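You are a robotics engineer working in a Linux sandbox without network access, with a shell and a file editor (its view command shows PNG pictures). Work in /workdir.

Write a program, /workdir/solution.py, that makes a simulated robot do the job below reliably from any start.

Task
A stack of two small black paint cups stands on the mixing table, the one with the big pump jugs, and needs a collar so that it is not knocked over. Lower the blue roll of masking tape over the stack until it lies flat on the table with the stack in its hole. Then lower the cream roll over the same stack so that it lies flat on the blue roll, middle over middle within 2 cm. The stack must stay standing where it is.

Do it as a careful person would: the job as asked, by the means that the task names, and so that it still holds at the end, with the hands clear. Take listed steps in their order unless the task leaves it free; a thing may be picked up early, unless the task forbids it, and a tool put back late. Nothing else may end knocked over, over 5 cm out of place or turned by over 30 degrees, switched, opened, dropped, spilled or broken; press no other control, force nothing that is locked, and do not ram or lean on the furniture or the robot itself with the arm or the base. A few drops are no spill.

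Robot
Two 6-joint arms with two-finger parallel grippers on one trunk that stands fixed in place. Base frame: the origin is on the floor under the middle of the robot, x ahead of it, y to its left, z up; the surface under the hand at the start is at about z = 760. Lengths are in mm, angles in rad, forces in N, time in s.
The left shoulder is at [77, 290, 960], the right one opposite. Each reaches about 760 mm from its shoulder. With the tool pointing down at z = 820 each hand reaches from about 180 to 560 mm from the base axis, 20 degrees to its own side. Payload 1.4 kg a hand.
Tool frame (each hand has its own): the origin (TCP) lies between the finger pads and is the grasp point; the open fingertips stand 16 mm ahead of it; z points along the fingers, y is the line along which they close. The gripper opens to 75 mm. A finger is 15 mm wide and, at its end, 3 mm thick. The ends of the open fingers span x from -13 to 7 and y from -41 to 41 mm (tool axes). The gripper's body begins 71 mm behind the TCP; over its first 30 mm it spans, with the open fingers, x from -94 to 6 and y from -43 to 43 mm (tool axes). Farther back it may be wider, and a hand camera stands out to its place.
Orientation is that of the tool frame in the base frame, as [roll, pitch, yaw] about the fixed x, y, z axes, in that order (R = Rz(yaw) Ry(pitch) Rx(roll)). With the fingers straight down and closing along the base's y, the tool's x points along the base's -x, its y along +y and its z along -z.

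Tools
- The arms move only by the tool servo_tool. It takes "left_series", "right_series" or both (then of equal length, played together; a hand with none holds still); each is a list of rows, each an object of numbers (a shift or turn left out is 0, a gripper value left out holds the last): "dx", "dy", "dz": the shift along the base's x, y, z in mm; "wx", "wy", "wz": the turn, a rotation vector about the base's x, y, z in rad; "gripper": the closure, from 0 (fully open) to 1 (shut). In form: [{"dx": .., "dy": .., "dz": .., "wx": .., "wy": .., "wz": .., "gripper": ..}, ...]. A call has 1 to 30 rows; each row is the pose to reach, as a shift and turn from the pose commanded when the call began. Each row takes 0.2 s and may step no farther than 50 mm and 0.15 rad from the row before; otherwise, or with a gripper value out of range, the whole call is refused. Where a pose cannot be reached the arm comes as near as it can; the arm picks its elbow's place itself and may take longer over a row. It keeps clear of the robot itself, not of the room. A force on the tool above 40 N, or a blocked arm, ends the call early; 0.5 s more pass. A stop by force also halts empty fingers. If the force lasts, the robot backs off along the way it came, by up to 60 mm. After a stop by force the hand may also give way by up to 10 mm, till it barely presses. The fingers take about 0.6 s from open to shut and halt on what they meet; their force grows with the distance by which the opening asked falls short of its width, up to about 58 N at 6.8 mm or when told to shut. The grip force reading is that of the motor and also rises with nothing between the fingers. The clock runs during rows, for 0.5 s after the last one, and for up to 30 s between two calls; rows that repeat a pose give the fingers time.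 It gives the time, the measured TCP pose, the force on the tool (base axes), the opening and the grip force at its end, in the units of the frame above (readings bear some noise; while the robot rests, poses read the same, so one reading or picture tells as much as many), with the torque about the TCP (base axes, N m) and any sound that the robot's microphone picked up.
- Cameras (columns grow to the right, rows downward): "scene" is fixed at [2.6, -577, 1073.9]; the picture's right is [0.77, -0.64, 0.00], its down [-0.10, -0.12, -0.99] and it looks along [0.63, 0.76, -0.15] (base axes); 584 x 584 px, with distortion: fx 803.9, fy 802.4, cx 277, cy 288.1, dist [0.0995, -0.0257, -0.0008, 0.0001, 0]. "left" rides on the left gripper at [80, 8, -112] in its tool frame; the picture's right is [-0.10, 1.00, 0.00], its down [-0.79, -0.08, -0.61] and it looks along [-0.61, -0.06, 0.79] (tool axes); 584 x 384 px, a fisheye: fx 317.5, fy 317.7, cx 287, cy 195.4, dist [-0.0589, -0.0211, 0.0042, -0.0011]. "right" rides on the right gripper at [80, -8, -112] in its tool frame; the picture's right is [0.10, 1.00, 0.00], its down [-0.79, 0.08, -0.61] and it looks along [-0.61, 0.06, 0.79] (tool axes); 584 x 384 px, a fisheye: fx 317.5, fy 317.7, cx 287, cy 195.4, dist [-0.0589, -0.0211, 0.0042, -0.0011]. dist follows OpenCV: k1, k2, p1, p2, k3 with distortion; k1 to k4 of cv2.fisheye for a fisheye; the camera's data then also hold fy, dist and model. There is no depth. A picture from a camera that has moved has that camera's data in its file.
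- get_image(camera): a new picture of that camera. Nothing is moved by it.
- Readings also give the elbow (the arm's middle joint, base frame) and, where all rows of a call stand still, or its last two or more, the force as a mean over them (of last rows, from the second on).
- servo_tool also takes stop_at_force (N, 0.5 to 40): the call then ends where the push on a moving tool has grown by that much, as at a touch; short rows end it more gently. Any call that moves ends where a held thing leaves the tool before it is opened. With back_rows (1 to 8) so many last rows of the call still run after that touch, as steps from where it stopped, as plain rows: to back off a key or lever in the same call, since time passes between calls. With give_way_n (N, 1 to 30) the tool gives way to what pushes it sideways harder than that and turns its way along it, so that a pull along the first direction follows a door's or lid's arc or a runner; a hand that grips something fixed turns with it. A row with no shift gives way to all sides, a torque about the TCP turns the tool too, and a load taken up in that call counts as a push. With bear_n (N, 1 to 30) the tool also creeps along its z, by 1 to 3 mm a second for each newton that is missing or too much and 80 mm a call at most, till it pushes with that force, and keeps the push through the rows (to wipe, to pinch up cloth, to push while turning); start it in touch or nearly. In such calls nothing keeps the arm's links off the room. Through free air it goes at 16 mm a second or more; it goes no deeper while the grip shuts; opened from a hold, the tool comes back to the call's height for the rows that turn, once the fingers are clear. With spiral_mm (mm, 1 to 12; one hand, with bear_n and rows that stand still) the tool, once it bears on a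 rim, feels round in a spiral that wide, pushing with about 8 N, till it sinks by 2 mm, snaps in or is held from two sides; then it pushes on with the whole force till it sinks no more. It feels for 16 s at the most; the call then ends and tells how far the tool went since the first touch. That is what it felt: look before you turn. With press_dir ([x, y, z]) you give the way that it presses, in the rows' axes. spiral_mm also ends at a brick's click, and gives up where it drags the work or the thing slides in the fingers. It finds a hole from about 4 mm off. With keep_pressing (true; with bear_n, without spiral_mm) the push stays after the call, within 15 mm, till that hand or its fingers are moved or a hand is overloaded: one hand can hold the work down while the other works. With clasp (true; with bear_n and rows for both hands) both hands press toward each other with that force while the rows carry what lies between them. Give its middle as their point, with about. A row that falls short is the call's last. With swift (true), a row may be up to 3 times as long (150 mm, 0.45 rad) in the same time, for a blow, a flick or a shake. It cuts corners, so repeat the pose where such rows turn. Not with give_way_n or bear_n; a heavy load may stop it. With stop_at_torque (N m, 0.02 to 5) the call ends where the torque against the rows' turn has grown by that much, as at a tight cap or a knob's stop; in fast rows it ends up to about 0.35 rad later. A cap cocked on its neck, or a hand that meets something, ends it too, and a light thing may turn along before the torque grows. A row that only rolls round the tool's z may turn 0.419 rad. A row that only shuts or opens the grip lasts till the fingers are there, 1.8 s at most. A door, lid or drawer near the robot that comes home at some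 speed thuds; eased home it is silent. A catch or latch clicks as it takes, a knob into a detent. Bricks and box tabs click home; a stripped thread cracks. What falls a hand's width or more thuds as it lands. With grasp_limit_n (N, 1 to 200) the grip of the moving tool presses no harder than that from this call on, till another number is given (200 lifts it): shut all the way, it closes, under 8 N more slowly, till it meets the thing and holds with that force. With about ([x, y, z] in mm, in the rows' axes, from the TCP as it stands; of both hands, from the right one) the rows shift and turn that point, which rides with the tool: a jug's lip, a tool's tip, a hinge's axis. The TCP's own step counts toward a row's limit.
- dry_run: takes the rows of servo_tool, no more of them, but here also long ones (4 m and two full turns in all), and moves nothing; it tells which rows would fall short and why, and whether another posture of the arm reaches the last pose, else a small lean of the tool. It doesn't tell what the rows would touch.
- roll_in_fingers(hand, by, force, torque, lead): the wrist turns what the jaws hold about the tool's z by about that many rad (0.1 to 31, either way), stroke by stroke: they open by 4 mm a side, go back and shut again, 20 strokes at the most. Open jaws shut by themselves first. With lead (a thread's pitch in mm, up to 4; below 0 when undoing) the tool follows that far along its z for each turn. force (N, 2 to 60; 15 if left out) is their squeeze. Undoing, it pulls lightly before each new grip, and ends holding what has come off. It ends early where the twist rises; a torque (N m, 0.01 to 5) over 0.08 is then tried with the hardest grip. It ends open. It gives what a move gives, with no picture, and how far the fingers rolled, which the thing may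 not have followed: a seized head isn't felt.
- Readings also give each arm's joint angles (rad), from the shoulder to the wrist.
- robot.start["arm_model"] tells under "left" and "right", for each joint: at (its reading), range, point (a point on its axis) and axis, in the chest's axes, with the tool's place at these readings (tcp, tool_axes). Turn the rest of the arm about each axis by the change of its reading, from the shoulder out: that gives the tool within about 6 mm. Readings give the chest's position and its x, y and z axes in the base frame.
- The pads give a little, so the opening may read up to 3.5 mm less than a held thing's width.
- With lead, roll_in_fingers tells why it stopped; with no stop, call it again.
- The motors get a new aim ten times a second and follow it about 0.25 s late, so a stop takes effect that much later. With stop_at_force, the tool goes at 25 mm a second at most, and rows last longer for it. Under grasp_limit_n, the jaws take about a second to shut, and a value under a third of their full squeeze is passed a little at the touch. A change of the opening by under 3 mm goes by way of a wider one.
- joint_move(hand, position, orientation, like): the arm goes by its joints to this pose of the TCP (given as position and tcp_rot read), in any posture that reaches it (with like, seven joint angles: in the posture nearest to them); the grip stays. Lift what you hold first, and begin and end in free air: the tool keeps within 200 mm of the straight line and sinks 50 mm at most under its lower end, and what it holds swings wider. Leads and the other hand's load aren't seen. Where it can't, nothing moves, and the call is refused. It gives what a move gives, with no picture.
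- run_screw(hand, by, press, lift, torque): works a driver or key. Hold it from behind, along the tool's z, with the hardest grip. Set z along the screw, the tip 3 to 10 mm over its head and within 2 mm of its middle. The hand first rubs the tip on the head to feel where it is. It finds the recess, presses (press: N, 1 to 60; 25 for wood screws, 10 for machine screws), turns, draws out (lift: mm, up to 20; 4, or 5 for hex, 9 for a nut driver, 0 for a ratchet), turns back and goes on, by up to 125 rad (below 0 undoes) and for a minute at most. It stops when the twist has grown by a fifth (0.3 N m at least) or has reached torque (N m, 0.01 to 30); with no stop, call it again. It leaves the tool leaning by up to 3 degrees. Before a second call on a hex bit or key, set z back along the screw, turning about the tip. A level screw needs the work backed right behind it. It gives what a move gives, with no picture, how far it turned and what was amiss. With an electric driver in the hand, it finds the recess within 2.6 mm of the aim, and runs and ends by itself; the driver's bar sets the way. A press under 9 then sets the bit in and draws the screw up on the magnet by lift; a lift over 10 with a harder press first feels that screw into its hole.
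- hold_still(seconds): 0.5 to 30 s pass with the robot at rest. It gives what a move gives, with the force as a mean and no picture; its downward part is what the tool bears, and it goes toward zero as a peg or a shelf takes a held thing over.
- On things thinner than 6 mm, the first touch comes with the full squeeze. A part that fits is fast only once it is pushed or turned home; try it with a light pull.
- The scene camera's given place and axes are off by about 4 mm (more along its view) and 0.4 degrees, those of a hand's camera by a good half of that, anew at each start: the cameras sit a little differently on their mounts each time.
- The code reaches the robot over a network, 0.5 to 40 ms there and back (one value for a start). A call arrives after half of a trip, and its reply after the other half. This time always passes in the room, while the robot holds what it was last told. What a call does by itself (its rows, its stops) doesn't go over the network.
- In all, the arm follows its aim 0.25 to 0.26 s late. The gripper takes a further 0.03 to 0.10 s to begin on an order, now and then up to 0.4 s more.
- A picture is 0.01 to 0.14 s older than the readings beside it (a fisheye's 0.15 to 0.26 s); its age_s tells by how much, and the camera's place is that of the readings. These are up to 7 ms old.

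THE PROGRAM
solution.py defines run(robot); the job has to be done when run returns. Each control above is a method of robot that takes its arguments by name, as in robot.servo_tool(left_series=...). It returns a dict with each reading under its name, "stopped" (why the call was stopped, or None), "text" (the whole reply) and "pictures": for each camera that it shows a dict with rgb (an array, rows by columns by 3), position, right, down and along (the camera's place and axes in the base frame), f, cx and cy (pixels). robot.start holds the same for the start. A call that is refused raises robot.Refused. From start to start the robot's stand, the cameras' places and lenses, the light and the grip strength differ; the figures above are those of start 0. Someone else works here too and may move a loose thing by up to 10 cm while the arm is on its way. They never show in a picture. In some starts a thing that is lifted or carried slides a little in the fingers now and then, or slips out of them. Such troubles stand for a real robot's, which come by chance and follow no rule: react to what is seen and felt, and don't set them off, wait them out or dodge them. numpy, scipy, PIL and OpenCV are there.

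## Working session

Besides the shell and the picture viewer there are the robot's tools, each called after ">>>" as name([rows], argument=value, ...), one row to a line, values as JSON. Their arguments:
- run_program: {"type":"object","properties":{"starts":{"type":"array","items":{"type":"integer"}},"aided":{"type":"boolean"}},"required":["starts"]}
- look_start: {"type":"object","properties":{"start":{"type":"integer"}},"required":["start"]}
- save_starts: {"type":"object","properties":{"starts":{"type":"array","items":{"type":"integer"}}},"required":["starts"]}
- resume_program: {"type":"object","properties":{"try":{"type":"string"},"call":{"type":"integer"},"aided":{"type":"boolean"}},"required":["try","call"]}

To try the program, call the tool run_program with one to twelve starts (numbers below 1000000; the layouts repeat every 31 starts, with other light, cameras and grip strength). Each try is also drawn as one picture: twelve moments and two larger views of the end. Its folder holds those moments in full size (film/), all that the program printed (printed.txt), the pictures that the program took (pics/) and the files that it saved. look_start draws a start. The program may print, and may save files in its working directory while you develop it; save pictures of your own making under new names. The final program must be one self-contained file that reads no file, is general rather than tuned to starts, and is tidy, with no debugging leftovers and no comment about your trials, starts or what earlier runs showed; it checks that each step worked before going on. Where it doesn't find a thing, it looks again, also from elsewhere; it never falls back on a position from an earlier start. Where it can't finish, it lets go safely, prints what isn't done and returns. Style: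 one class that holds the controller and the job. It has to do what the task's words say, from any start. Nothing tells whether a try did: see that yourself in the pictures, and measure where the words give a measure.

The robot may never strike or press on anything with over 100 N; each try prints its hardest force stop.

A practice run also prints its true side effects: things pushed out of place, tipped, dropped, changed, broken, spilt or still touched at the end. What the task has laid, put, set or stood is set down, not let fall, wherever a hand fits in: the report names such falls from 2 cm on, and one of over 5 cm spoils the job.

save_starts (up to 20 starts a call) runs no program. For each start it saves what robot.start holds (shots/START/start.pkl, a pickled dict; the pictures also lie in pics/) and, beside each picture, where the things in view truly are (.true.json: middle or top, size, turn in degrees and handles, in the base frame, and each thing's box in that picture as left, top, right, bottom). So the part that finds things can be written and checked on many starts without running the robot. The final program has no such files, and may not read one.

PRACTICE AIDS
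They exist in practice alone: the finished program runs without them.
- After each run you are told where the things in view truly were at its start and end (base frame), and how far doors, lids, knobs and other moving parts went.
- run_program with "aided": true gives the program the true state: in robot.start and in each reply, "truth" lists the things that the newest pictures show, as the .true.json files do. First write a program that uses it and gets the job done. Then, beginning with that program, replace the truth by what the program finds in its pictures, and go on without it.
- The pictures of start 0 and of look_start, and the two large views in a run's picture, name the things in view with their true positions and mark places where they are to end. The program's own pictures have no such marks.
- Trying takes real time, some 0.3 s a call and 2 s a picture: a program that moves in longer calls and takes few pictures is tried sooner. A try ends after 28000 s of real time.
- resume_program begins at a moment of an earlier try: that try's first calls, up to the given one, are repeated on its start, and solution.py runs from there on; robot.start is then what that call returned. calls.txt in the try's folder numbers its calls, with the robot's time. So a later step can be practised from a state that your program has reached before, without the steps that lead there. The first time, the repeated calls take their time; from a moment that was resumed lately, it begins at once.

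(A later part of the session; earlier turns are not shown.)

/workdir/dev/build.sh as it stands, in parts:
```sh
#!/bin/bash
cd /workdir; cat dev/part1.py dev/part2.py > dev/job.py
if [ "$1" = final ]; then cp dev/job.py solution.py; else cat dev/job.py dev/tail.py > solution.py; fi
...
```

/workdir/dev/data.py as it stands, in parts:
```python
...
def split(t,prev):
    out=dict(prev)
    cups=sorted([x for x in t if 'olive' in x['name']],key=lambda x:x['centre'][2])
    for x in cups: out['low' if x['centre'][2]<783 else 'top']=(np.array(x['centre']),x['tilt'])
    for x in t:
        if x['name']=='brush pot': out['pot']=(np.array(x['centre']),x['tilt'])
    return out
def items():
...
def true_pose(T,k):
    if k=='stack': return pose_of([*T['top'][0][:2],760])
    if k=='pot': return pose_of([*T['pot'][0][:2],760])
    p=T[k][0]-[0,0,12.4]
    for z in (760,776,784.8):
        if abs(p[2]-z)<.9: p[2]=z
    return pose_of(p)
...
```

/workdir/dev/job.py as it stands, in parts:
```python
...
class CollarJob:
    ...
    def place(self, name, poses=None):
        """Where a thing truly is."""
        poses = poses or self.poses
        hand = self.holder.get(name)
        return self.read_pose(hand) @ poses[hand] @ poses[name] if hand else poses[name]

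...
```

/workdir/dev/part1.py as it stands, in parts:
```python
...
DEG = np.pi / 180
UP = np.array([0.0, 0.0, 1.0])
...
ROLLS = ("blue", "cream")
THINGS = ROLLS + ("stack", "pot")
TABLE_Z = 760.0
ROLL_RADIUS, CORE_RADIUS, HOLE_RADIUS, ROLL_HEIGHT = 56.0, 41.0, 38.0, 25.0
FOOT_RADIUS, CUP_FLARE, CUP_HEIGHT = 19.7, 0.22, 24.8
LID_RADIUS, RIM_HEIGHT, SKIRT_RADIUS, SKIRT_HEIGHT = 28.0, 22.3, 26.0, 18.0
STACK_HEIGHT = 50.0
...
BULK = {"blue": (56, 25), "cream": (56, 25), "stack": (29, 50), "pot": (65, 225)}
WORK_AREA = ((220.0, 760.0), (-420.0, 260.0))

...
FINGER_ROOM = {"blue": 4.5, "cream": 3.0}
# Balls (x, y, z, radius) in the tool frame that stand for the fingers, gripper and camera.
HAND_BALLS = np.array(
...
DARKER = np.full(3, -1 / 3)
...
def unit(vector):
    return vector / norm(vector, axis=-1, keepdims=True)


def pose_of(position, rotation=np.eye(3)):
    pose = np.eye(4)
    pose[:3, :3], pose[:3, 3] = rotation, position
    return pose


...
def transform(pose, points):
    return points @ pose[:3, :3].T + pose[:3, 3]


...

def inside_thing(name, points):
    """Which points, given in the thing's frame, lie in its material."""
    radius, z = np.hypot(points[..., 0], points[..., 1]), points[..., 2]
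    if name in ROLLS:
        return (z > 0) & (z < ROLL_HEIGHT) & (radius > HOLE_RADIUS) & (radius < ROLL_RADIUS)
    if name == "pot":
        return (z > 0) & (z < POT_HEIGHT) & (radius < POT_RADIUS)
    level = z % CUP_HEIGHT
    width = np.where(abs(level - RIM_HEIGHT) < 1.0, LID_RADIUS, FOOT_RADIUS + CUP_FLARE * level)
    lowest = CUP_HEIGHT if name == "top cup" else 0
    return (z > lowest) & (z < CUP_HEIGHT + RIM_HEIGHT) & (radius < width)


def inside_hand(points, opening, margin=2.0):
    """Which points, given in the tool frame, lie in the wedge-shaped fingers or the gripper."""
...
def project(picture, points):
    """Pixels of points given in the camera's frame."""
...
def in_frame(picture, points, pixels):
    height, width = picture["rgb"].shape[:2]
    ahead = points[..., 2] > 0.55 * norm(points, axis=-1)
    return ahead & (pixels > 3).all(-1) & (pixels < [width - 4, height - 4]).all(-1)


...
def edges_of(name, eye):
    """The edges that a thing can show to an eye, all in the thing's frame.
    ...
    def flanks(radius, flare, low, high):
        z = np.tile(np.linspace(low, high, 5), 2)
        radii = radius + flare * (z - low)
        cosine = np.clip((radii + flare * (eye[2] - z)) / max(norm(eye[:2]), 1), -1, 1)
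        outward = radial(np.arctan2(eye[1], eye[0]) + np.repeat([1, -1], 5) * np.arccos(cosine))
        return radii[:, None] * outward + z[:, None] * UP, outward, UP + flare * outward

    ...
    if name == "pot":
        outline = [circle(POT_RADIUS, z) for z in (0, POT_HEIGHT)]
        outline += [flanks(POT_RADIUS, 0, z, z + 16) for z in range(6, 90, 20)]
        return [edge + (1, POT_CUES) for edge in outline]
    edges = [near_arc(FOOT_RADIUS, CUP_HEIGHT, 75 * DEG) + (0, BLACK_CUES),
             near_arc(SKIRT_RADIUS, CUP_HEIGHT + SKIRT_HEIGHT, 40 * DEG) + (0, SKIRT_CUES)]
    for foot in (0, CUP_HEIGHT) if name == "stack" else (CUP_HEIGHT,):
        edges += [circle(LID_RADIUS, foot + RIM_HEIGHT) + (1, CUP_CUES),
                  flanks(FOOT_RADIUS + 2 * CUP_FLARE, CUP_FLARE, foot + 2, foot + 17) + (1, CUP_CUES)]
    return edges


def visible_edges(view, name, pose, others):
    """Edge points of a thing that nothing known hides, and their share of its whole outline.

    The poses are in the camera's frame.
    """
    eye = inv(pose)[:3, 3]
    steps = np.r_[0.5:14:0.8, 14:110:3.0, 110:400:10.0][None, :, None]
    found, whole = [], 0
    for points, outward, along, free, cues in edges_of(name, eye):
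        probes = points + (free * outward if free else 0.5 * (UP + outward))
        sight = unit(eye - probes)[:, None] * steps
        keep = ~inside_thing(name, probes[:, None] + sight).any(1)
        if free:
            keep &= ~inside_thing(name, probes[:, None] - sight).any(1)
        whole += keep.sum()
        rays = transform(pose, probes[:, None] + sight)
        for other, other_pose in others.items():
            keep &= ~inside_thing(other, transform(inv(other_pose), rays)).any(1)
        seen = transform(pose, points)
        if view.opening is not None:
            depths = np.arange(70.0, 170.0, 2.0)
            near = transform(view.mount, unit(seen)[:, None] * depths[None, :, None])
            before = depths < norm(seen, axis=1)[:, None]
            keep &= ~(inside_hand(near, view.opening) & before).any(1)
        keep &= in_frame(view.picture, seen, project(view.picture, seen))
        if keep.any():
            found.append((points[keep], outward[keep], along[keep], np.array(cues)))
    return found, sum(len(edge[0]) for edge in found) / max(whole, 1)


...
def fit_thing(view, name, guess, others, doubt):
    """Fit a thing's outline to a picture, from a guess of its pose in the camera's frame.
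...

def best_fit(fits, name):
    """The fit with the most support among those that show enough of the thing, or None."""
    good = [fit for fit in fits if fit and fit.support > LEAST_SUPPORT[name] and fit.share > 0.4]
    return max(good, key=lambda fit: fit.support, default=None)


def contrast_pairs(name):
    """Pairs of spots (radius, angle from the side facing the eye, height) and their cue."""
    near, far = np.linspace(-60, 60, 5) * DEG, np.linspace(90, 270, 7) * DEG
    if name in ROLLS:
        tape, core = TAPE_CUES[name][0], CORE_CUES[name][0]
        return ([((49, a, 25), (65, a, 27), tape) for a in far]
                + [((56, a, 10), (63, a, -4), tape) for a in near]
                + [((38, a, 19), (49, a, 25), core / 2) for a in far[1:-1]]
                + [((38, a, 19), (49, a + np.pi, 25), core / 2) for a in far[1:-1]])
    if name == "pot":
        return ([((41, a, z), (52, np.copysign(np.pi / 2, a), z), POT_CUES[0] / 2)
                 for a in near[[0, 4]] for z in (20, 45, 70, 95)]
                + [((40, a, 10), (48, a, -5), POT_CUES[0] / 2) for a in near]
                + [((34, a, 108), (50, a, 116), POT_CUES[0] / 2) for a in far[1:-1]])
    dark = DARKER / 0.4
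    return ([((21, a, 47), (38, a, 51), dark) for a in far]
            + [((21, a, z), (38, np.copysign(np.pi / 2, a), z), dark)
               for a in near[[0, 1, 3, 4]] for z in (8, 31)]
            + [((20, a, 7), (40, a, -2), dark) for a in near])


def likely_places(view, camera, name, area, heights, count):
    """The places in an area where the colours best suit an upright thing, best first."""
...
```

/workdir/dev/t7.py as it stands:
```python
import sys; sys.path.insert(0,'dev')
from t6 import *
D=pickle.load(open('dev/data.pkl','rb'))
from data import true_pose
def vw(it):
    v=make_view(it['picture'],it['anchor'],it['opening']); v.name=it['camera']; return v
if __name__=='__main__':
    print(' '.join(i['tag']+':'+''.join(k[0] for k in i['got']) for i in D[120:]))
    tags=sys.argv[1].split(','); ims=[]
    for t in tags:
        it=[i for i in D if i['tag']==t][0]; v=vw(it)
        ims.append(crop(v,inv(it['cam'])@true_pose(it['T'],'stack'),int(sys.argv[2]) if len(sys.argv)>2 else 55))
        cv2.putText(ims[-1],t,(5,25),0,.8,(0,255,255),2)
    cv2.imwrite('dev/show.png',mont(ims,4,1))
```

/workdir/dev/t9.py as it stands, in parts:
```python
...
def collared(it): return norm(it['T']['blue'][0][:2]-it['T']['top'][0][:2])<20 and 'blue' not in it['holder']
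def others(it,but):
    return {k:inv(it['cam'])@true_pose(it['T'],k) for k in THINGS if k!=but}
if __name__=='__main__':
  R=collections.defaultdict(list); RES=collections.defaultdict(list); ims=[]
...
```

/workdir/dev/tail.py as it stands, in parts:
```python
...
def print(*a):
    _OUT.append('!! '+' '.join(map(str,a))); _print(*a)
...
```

```bash
cd /workdir && python3 - <<'E'
s=open('dev/part1.py').read()
s=s.replace("FOOT_RADIUS, CUP_FLARE, CUP_HEIGHT = 19.7, 0.22, 24.8","FOOT_RADIUS, CUP_FLARE, CUP_HEIGHT = 19.2, 0.25, 25.0")
s=s.replace("LID_RADIUS, RIM_HEIGHT, SKIRT_RADIUS, SKIRT_HEIGHT = 28.0, 22.3, 26.0, 18.0","LID_RADIUS, RIM_HEIGHT, SKIRT_RADIUS, SKIRT_HEIGHT = 27.6, 22.4, 26.0, 17.8")
s=s.replace("flanks(FOOT_RADIUS + 2 * CUP_FLARE, CUP_FLARE, foot + 2, foot + 17)","flanks(FOOT_RADIUS + 4 * CUP_FLARE, CUP_FLARE, foot + 4, foot + 16)")
open('dev/part1.py','w').write(s)
E
python3 dev/t9.py
cat > dev/t11.py <<'E'
"""all candidates of the global search, with features"""
import sys; sys.path.insert(0,'dev')
from t9 import *
from multiprocessing import Pool
def work(i):
    it=D[i]; v=vw(it); C=it['cam']; out=[]
    for name in sys.argv[1].split(','):
        if name in it['holder']: continue
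        heights = TABLE_Z + np.array([-12, 10, 32] if name in ROLLS else [-15, 0, 15])
        P=inv(C)@true_pose(it['T'],name); oth=others(it,name)
        sh=visible_edges(v,name,P,oth)[1]
        fs=[]
        for p in likely_places(v,C,name,WORK_AREA,heights,5):
            f=fit_thing(v,name,inv(C)@pose_of(p),oth,np.array([10,10,8,4*DEG,4*DEG]))
            if f:
                c=transform(P,np.array([0,0,20.])); c2=transform(f.pose,np.array([0,0,20.]))
                f.across=norm(unit(c2)*norm(c)-c); f.depth=norm(c2)/norm(c)-1; f.world=C@f.pose; fs.append(f)
        out.append((i,name,sh,fs))
    return out
if __name__=='__main__':
    with Pool(2) as p: R=sum(p.map(work,range(len(D))),[])
    pickle.dump(R,open('dev/cand_%s.pkl'%sys.argv[1].replace(',','_'),'wb'))
E
time OMP_NUM_THREADS=1 python3 dev/t11.py blue,cream,stack,pot
```

```text
('stack', 'far', 'full') 105 med [-0.03 -0.52  0.21  0.74] p10 [-1.43 -1.63 -2.61  0.6 ] p90 [0.83 0.31 3.18 0.87]
('stack', 'far', 'half') 5 med [-0.65 -0.94 -1.73  0.77] p10 [-2.08 -1.46 -3.42  0.61] p90 [ 1.57 -0.57 -0.    0.81]
('stack', 'far', 'part') 5 med [ 0.17 -0.69 -1.47  0.68] p10 [-0.5  -1.2  -3.59  0.56] p90 [1.6  0.24 1.93 0.71]
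('stack', 'near', 'full') 9 med [-0.59 -0.16  0.61  0.86] p10 [-0.73 -0.42 -0.67  0.7 ] p90 [ 0.15 -0.08  1.47  0.89]
('stack', 'near', 'half') 20 med [-0.01 -0.28  0.74  0.78] p10 [-0.59 -0.88 -0.24  0.64] p90 [1.15 1.21 5.97 0.92]
('stack', 'near', 'part') 43 med [-0.12 -0.6   0.23  0.76] p10 [-0.75 -1.16 -2.05  0.67] p90 [0.6  0.44 4.27 0.91]
('top cup', 'far', 'full') 21 med [-0.13 -0.13  2.41  0.72] p10 [-1.57 -0.38  0.24  0.48] p90 [1.17 0.38 3.81 0.88]
('top cup', 'far', 'half') 12 med [-0.27  0.38  1.08  0.75] p10 [-1.61 -0.23 -0.73  0.58] p90 [2.81 4.81 3.22 0.94]
('top cup', 'far', 'part') 7 med [0.61 0.22 0.52 0.82] p10 [-0.84 -1.   -0.78  0.46] p90 [1.85 1.52 2.46 0.93]
('top cup', 'near', 'full') 14 med [ 0.17 -0.72  2.17  0.76] p10 [-0.47 -1.1   1.29  0.64] p90 [ 0.94 -0.18  3.75  0.85]
('top cup', 'near', 'half') 3 med [-0.07  0.02  0.89  0.84] p10 [-0.27 -0.34 -0.58  0.67] p90 [2.71 0.08 2.4  0.9 ]
('top cup', 'near', 'part') 11 med [-0.45 -0.51 -1.93  0.79] p10 [-1.11 -4.12 -3.    0.52] p90 [4.08 0.29 0.89 1.  ]
Still running in the background as job /tmp/bash_jobs.1000/78c244ac194f (pid 2902).
```

```bash
cd /workdir && cat > dev/t12.py <<'E'
import sys; sys.path.insert(0,'dev')
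from t9 import *
R=pickle.load(open(sys.argv[1],'rb'))
for name in THINGS:
    T=[];F=[];n=0;miss=[]
    for i,nm,sh,fs in R:
        it=D[i]
        if nm!=name or not it['got']: continue
        if name=='stack' and collared(it): tr=[]
        tol=12 if name=='pot' else 7
        tr=[f for f in fs if f.across<tol+(8 if len(it['got'])<2 else 0) and abs(f.depth)<.1 and f.share>.4]
        fa=[f for f in fs if f not in tr and f.share>.4]
        if sh>.6 and not(name=='stack' and collared(it)):
            T.append(max([f.support for f in tr],default=0))
            if T[-1]<.62: miss.append(f"{it['tag']}:{T[-1]:.2f}")
        for f in fa:
            if f.support>(.5 if name=='pot' else .58): F.append((f.support,it['tag'],f.share,f.across,f.depth,f.world[:3,3].round(),max([g.support for g in tr],default=0)))
    if not T: continue
    print(name,len(T),'true pct 5,10,25,50',np.percentile(T,[5,10,25,50]),' '.join(miss[:60]))
    F.sort(key=lambda x:-x[0]); print(' false',len(F))
    for x in F[:14]: print('   %.2f %s sh %.2f across %.0f depth %.2f %s true %.2f'%x)
E
sleep 200; cat /tmp/bash_jobs.1000/78c244ac194f/stderr; ls dev/*.pkl; ps aux | grep t11 | head
```

```text
dev/data.pkl
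dev/err.pkl
agent     2943  0.0  0.0   4320  2644 ?        S    20:13   0:00 grep t11
```

```bash
cd /workdir && for i in $(seq 55); do [ -f /tmp/bash_jobs.1000/78c244ac194f/rc ] && break; sleep 10; done; cat /tmp/bash_jobs.1000/78c244ac194f/stderr; python3 dev/t12.py dev/cand_blue_cream_stack_pot.pkl
```

```text
real	14m42.744s
user	24m24.547s
sys	1m35.416sTraceback (most recent call last):
  File "/workdir/dev/t12.py", line 12, in <module>
    fa=[f for f in fs if f not in tr and f.share>.4]
                         ^^^^^^^^^^^
ValueError: The truth value of an array with more than one element is ambiguous. Use a.any() or a.all()
```

```bash
cd /workdir && sed -i 's/if f not in tr and/if not any(f is g for g in tr) and/' dev/t12.py && python3 dev/t12.py dev/cand_blue_cream_stack_pot.pkl
```

```text
blue 128 true pct 5,10,25,50 [0.74 0.8  0.86 0.92] s20s:0.47
 false 12
   0.82 075.4r sh 0.57 across 5 depth 0.11 [584.  28. 752.] true 0.84
   0.81 072.3l sh 0.44 across 5 depth 0.11 [583. -48. 752.] true 0.82
   0.78 062.3l sh 0.45 across 5 depth 0.11 [584. -48. 752.] true 0.78
   0.78 073.4r sh 0.75 across 5 depth 0.11 [640.  27. 752.] true 0.82
   0.77 072.3l sh 0.44 across 6 depth 0.13 [591. -55. 748.] true 0.82
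   0.76 075.3l sh 0.49 across 4 depth 0.10 [580. -47. 754.] true 0.76
   0.74 062.3l sh 0.45 across 6 depth 0.13 [591. -55. 748.] true 0.78
   0.70 070.3l sh 0.74 across 4 depth 0.10 [637. -47. 754.] true 0.76
   0.70 070.4r sh 0.70 across 5 depth 0.12 [646.  32. 748.] true 0.83
   0.68 075.3l sh 0.51 across 5 depth 0.12 [588. -54. 750.] true 0.76
   0.68 070.3l sh 0.76 across 5 depth 0.12 [645. -54. 750.] true 0.76
   0.60 073.3l sh 0.85 across 6 depth 0.11 [641. -50. 751.] true 0.68
cream 119 true pct 5,10,25,50 [0.57 0.64 0.74 0.82] s10l:0.57 s14l:0.48 s19l:0.57 s39l:0.55 070.2s:0.00 070.3l:0.59 070.52s:0.00 071.3l:0.00 074.55l:0.58
 false 13
   0.68 071.3l sh 1.00 across 28 depth 0.02 [565.  58. 745.] true 0.00
   0.67 071.3l sh 1.00 across 28 depth 0.02 [563.  59. 747.] true 0.00
   0.64 070.53l sh 0.67 across 3 depth 0.12 [671.  74. 753.] true 0.69
   0.63 073.55l sh 0.57 across 5 depth 0.11 [665.  74. 756.] true 0.73
   0.63 073.88r sh 0.69 across 5 depth 0.12 [669. 140. 759.] true 0.84
   0.63 073.67l sh 0.60 across 5 depth 0.12 [670.  74. 750.] true 0.68
   0.63 070.53l sh 0.69 across 4 depth 0.14 [680.  68. 749.] true 0.69
   0.63 071.56r sh 0.56 across 8 depth 0.18 [627. 123. 751.] true 0.79
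   0.62 073.55l sh 0.57 across 6 depth 0.13 [674.  67. 752.] true 0.73
   0.62 072.51r sh 0.48 across 6 depth 0.18 [631. 148. 754.] true 0.71
   0.62 071.56r sh 0.56 across 7 depth 0.14 [616. 111. 755.] true 0.79
   0.61 072.51r sh 0.49 across 7 depth 0.21 [642. 154. 750.] true 0.71
   0.59 073.88r sh 0.70 across 6 depth 0.15 [682. 148. 754.] true 0.84
stack 154 true pct 5,10,25,50 [0.   0.5  0.7  0.77] s5s:0.62 s6s:0.60 s14s:0.00 s21s:0.00 s25s:0.61 s28s:0.00 s34s:0.00 s34r:0.61 s36s:0.60 s38s:0.57 062.49r:0.00 070.38r:0.00 070.40r:0.00 070.42r:0.00 071.38r:0.48 071.40r:0.00 071.42r:0.00 072.42r:0.00 072.44r:0.00 073.42l:0.00 073.44l:0.59 074.42r:0.00 074.44r:0.00 075.2s:0.60
 false 15
   0.72 073.64l sh 0.60 across 164 depth 0.62 [ 735. -362.  778.] true 0.63
   0.71 071.42r sh 0.44 across 23 depth 0.00 [ 380. -139.  743.] true 0.00
   0.70 073.64l sh 0.64 across 164 depth 0.64 [ 741. -371.  775.] true 0.63
   0.67 070.42r sh 0.54 across 19 depth 0.06 [ 437. -108.  739.] true 0.00
   0.65 073.44l sh 0.55 across 17 depth 0.75 [ 546. -131.  744.] true 0.59
   0.62 071.53l sh 0.54 across 30 depth -0.02 [ 408. -129.  747.] true 0.00
   0.61 073.42l sh 0.53 across 12 depth 0.55 [ 509. -137.  749.] true 0.00
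   0.60 073.76l sh 0.64 across 165 depth 0.64 [ 741. -374.  775.] true 0.68
   0.60 073.44l sh 0.52 across 11 depth 0.65 [ 524. -143.  747.] true 0.59
   0.60 073.54s sh 0.51 across 18 depth 0.00 [457. -89. 744.] true 0.00
   0.60 073.76l sh 0.63 across 165 depth 0.62 [ 735. -364.  779.] true 0.68
   0.60 070.20r sh 0.64 across 4 depth 0.14 [ 460. -112.  738.] true 0.92
   0.59 073.44l sh 0.57 across 14 depth 0.79 [ 538. -156.  746.] true 0.59
   0.59 s12l sh 1.00 across 134 depth 0.67 [ 621. -388.  744.] true 0.77
pot 101 true pct 5,10,25,50 [0.   0.16 0.57 0.71] s2s:0.55 s14s:0.16 s16s:0.61 s21s:0.00 s23s:0.00 s25s:0.50 s30s:0.00 s32s:0.00 s34s:0.40 s36s:0.53 s37s:0.00 s38s:0.27 s39s:0.51 062.2s:0.57 062.24r:0.58 062.26r:0.50 062.38r:0.59 070.20r:0.57 070.26r:0.00 072.2s:0.55 072.20r:0.54 072.22r:0.55 072.24r:0.00 072.26r:0.57 072.28r:0.40 072.54s:0.47 073.8l:0.00 073.22l:0.00 074.22r:0.51 074.24r:0.60 074.28r:0.00 074.60r:0.56
 false 74
   0.80 s4l sh 0.42 across 100 depth 0.36 [ 748. -356.  773.] true 0.71
   0.78 071.4r sh 0.62 across 2 depth 0.10 [ 604. -196.  736.] true 0.80
   0.74 s16l sh 0.47 across 101 depth 0.30 [ 731. -327.  781.] true 0.73
   0.72 071.3l sh 0.52 across 304 depth -0.05 [753.  15. 777.] true 0.00
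   0.72 s28l sh 0.56 across 97 depth 0.38 [ 749. -318.  760.] true 0.68
   0.70 074.16r sh 0.59 across 174 depth -0.44 [510. -71. 794.] true 0.00
   0.67 s16l sh 0.48 across 99 depth 0.37 [ 754. -351.  764.] true 0.73
   0.67 073.44l sh 0.40 across 24 depth 0.34 [ 721. -201.  775.] true 0.00
   0.65 070.34r sh 0.63 across 12 depth 0.13 [ 658. -178.  759.] true 0.92
   0.65 074.30r sh 0.56 across 14 depth 0.13 [ 610. -232.  756.] true 0.00
   0.65 s20l sh 0.52 across 104 depth 0.32 [ 751. -289.  761.] true 0.63
   0.63 070.24r sh 0.56 across 13 depth -0.00 [ 620. -165.  772.] true 0.00
   0.62 071.3l sh 0.48 across 308 depth -0.06 [746.  26. 778.] true 0.00
   0.62 070.18r sh 0.40 across 275 depth 0.85 [576. 248. 759.] true 0.00
```

```bash
cd /workdir && python3 - <<'E'
s=open('dev/part1.py').read()
a=s.index("WORK_AREA ="); b=s.index("# Balls (x, y, z")
s=s[:a]+'''# Where a roll or the pot, and where the stack, is looked for: ranges of x and y.
WORK_AREA = ((220.0, 740.0), (-380.0, 260.0))
STACK_AREA = ((250.0, 620.0), (-330.0, 260.0))

# What a fit may be off by: across the view (mm), along it (share of the distance), in tilt.
FIT_ERRORS = {"blue": (0.2, 0.004, 0.5 * DEG), "cream": (0.2, 0.004, 0.5 * DEG),
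              "stack": (0.3, 0.015, 2.5 * DEG), "pot": (4.0, 0.05, 4 * DEG)}
# The share of a thing's visible outline that has to match where it is expected, and elsewhere.
LEAST_SUPPORT, NEW_SUPPORT = 0.56, 0.64

GRIP_OPENING = 46.0
GRIP_DEPTH = 15.0
# Height of a carried roll's underside, and how far the loaded hand hangs under its aim.
CARRY_Z = TABLE_Z + STACK_HEIGHT + 20
SAG = 8.0
# Places (x, y, z, heading, lean) for the left hand to look from; mirrored for the right one.
PARKING = (290, 330, 1000, -45 * DEG, 40 * DEG)
LOOKOUTS = ((330, 150, 1000, -25 * DEG, 25 * DEG), (420, 280, 1010, -45 * DEG, 25 * DEG),
            (270, 200, 1000, -70 * DEG, 15 * DEG), (360, 280, 1020, 5 * DEG, 25 * DEG))
# Offsets of a held roll from the stack's axis: (ahead, toward the fingers). From the first one
# the hand's camera sees the whole stack; the others make room for the finger in the hole.
VIEWING_OFFSET = (-25.0, -85.0)
ENTRY_OFFSET = (-0.5, 1.5)
SEAT_OFFSET = {"blue": (-2.5, 6.5), "cream": (-1.0, 3.5)}
'''+s[b:]
s=s.replace('''def inside_thing(name, points):''','''def nearest_between(start, end, point):
    """The spot on a straight way that lies nearest to a point."""
    way = end - start
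    return start + way * np.clip((point - start) @ way / max(way @ way, 1e-9), 0, 1)


def inside_thing(name, points):''')
a=s.index("    steps = np.r_[0.5:14"); b=s.index("        seen = transform(pose, points)\n")
s=s[:a]+'''    near, far = np.r_[0.5:8:0.8, 8:110:3.0][:, None], np.r_[110:400:10.0][:, None]
    others = {other: inv(place) @ pose for other, place in others.items()
              if norm(nearest_between(np.zeros(3), pose[:3, 3], place[:3, 3]) - place[:3, 3]) < 170}
    found, whole = [], 0
    for points, outward, along, free, cues in edges_of(name, eye):
        probes = (points + (free * outward if free else 0.5 * (UP + outward)))[:, None]
        sight = unit(eye - probes)
        keep = ~inside_thing(name, probes + sight * near).any(1)
        if free:
            keep[keep] = ~inside_thing(name, probes[keep] - sight[keep] * near).any(1)
        whole += keep.sum()
        for other, relative in others.items():
            rays = probes[keep] + sight[keep] * (np.r_[near, far] if other == "pot" else near)
            keep[keep] = ~inside_thing(other, transform(relative, rays)).any(1)
        points, outward, along = points[keep], outward[keep], along[keep]
        seen = transform(pose, points)
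        keep = in_frame(view.picture, seen, project(view.picture, seen))
        if view.opening is not None:
            depths = np.arange(70.0, 170.0, 2.0)
            rays = transform(view.mount, unit(seen)[:, None] * depths[:, None])
            before = depths < norm(seen, axis=1)[:, None]
            keep &= ~(inside_hand(rays, view.opening) & before).any(1)
'''+s[s.index("        if keep.any():\n            found.append"):]
a=s.index("def best_fit"); b=s.index("def contrast_pairs")
s=s[:a]+'''def best_fit(fits, least_share):
    """The fit with the most support among those that show enough of the thing, or None."""
    good = [fit for fit in fits if fit and fit.support > LEAST_SUPPORT and fit.share > least_share]
    return max(good, key=lambda fit: fit.support, default=None)


'''+s[b:]
s=s.replace('''    dark = DARKER / 0.4
    return ([((21, a, 47), (38, a, 51), dark) for a in far]
''','''    dark = DARKER / 0.4
    if name == "top cup":
        return ([((20, a, 28), (24, a, 22), dark) for a in near]
                + [((21, a, 32), (28, a, 47), dark) for a in near[1:-1]])
    return ([((21, a, 47), (38, a, 51), dark) for a in far]
''')
open('dev/part1.py','w').write(s)
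E
sed -n '/^def visible_edges/,/^def match_edge/p' dev/part1.py; time python3 dev/t9.py
```

```text
def visible_edges(view, name, pose, others):
    """Edge points of a thing that nothing known hides, and their share of its whole outline.

    The poses are in the camera's frame.
    """
    eye = inv(pose)[:3, 3]
    near, far = np.r_[0.5:8:0.8, 8:110:3.0][:, None], np.r_[110:400:10.0][:, None]
    others = {other: inv(place) @ pose for other, place in others.items()
              if norm(nearest_between(np.zeros(3), pose[:3, 3], place[:3, 3]) - place[:3, 3]) < 170}
    found, whole = [], 0
    for points, outward, along, free, cues in edges_of(name, eye):
        probes = (points + (free * outward if free else 0.5 * (UP + outward)))[:, None]
        sight = unit(eye - probes)
        keep = ~inside_thing(name, probes + sight * near).any(1)
        if free:
            keep[keep] = ~inside_thing(name, probes[keep] - sight[keep] * near).any(1)
        whole += keep.sum()
        for other, relative in others.items():
            rays = probes[keep] + sight[keep] * (np.r_[near, far] if other == "pot" else near)
            keep[keep] = ~inside_thing(other, transform(relative, rays)).any(1)
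        points, outward, along = points[keep], outward[keep], along[keep]
        seen = transform(pose, points)
        keep = in_frame(view.picture, seen, project(view.picture, seen))
        if view.opening is not None:
            depths = np.arange(70.0, 170.0, 2.0)
            rays = transform(view.mount, unit(seen)[:, None] * depths[:, None])
            before = depths < norm(seen, axis=1)[:, None]
            keep &= ~(inside_hand(rays, view.opening) & before).any(1)
        if keep.any():
            found.append((points[keep], outward[keep], along[keep], np.array(cues)))
    return found, sum(len(edge[0]) for edge in found) / max(whole, 1)


def match_edge(view, pose, edge, span):
('stack', 'far', 'full') 105 med [-0.02 -0.54  0.19  0.74] p10 [-1.43 -1.63 -2.52  0.6 ] p90 [0.84 0.31 3.26 0.86]
('stack', 'far', 'half') 5 med [-0.65 -0.95 -1.73  0.77] p10 [-2.1  -1.47 -3.47  0.61] p90 [ 1.59 -0.57 -0.    0.82]
('stack', 'far', 'part') 5 med [ 0.09 -0.69 -1.35  0.68] p10 [-0.5  -1.18 -3.59  0.56] p90 [1.6  0.24 1.93 0.71]
('stack', 'near', 'full') 9 med [-0.59 -0.16  0.61  0.86] p10 [-0.73 -0.42 -0.67  0.71] p90 [ 0.06 -0.08  1.49  0.89]
('stack', 'near', 'half') 20 med [ 0.08 -0.33  0.5   0.77] p10 [-0.45 -0.89 -0.24  0.64] p90 [1.15 1.08 3.29 0.91]
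('stack', 'near', 'part') 43 med [-0.13 -0.63  0.27  0.75] p10 [-0.75 -1.16 -2.15  0.58] p90 [0.59 0.44 4.26 0.91]
('top cup', 'far', 'full') 21 med [ 0.08 -0.12  2.    0.71] p10 [-1.02 -0.55 -0.19  0.46] p90 [1.33 0.2  4.39 0.88]
('top cup', 'far', 'half') 12 med [-0.28  0.37  0.77  0.76] p10 [-1.61 -0.23 -1.06  0.58] p90 [2.81 4.81 2.57 0.94]
('top cup', 'far', 'part') 7 med [0.61 0.22 0.49 0.8 ] p10 [-0.8  -1.03 -1.08  0.45] p90 [1.87 1.52 1.51 0.93]
('top cup', 'near', 'full') 14 med [ 0.15 -0.71  2.15  0.73] p10 [-0.47 -1.1   1.23  0.61] p90 [ 0.94 -0.19  3.59  0.84]
('top cup', 'near', 'half') 3 med [-0.02  0.02  0.89  0.85] p10 [-0.26 -0.33 -0.58  0.67] p90 [2.72 0.08 2.48 0.9 ]
('top cup', 'near', 'part') 11 med [-0.45 -0.51 -1.93  0.79] p10 [-1.11 -4.12 -3.    0.52] p90 [4.08 0.29 0.89 1.  ]
real	0m26.805s
user	0m24.783s
sys	0m0.772s
```

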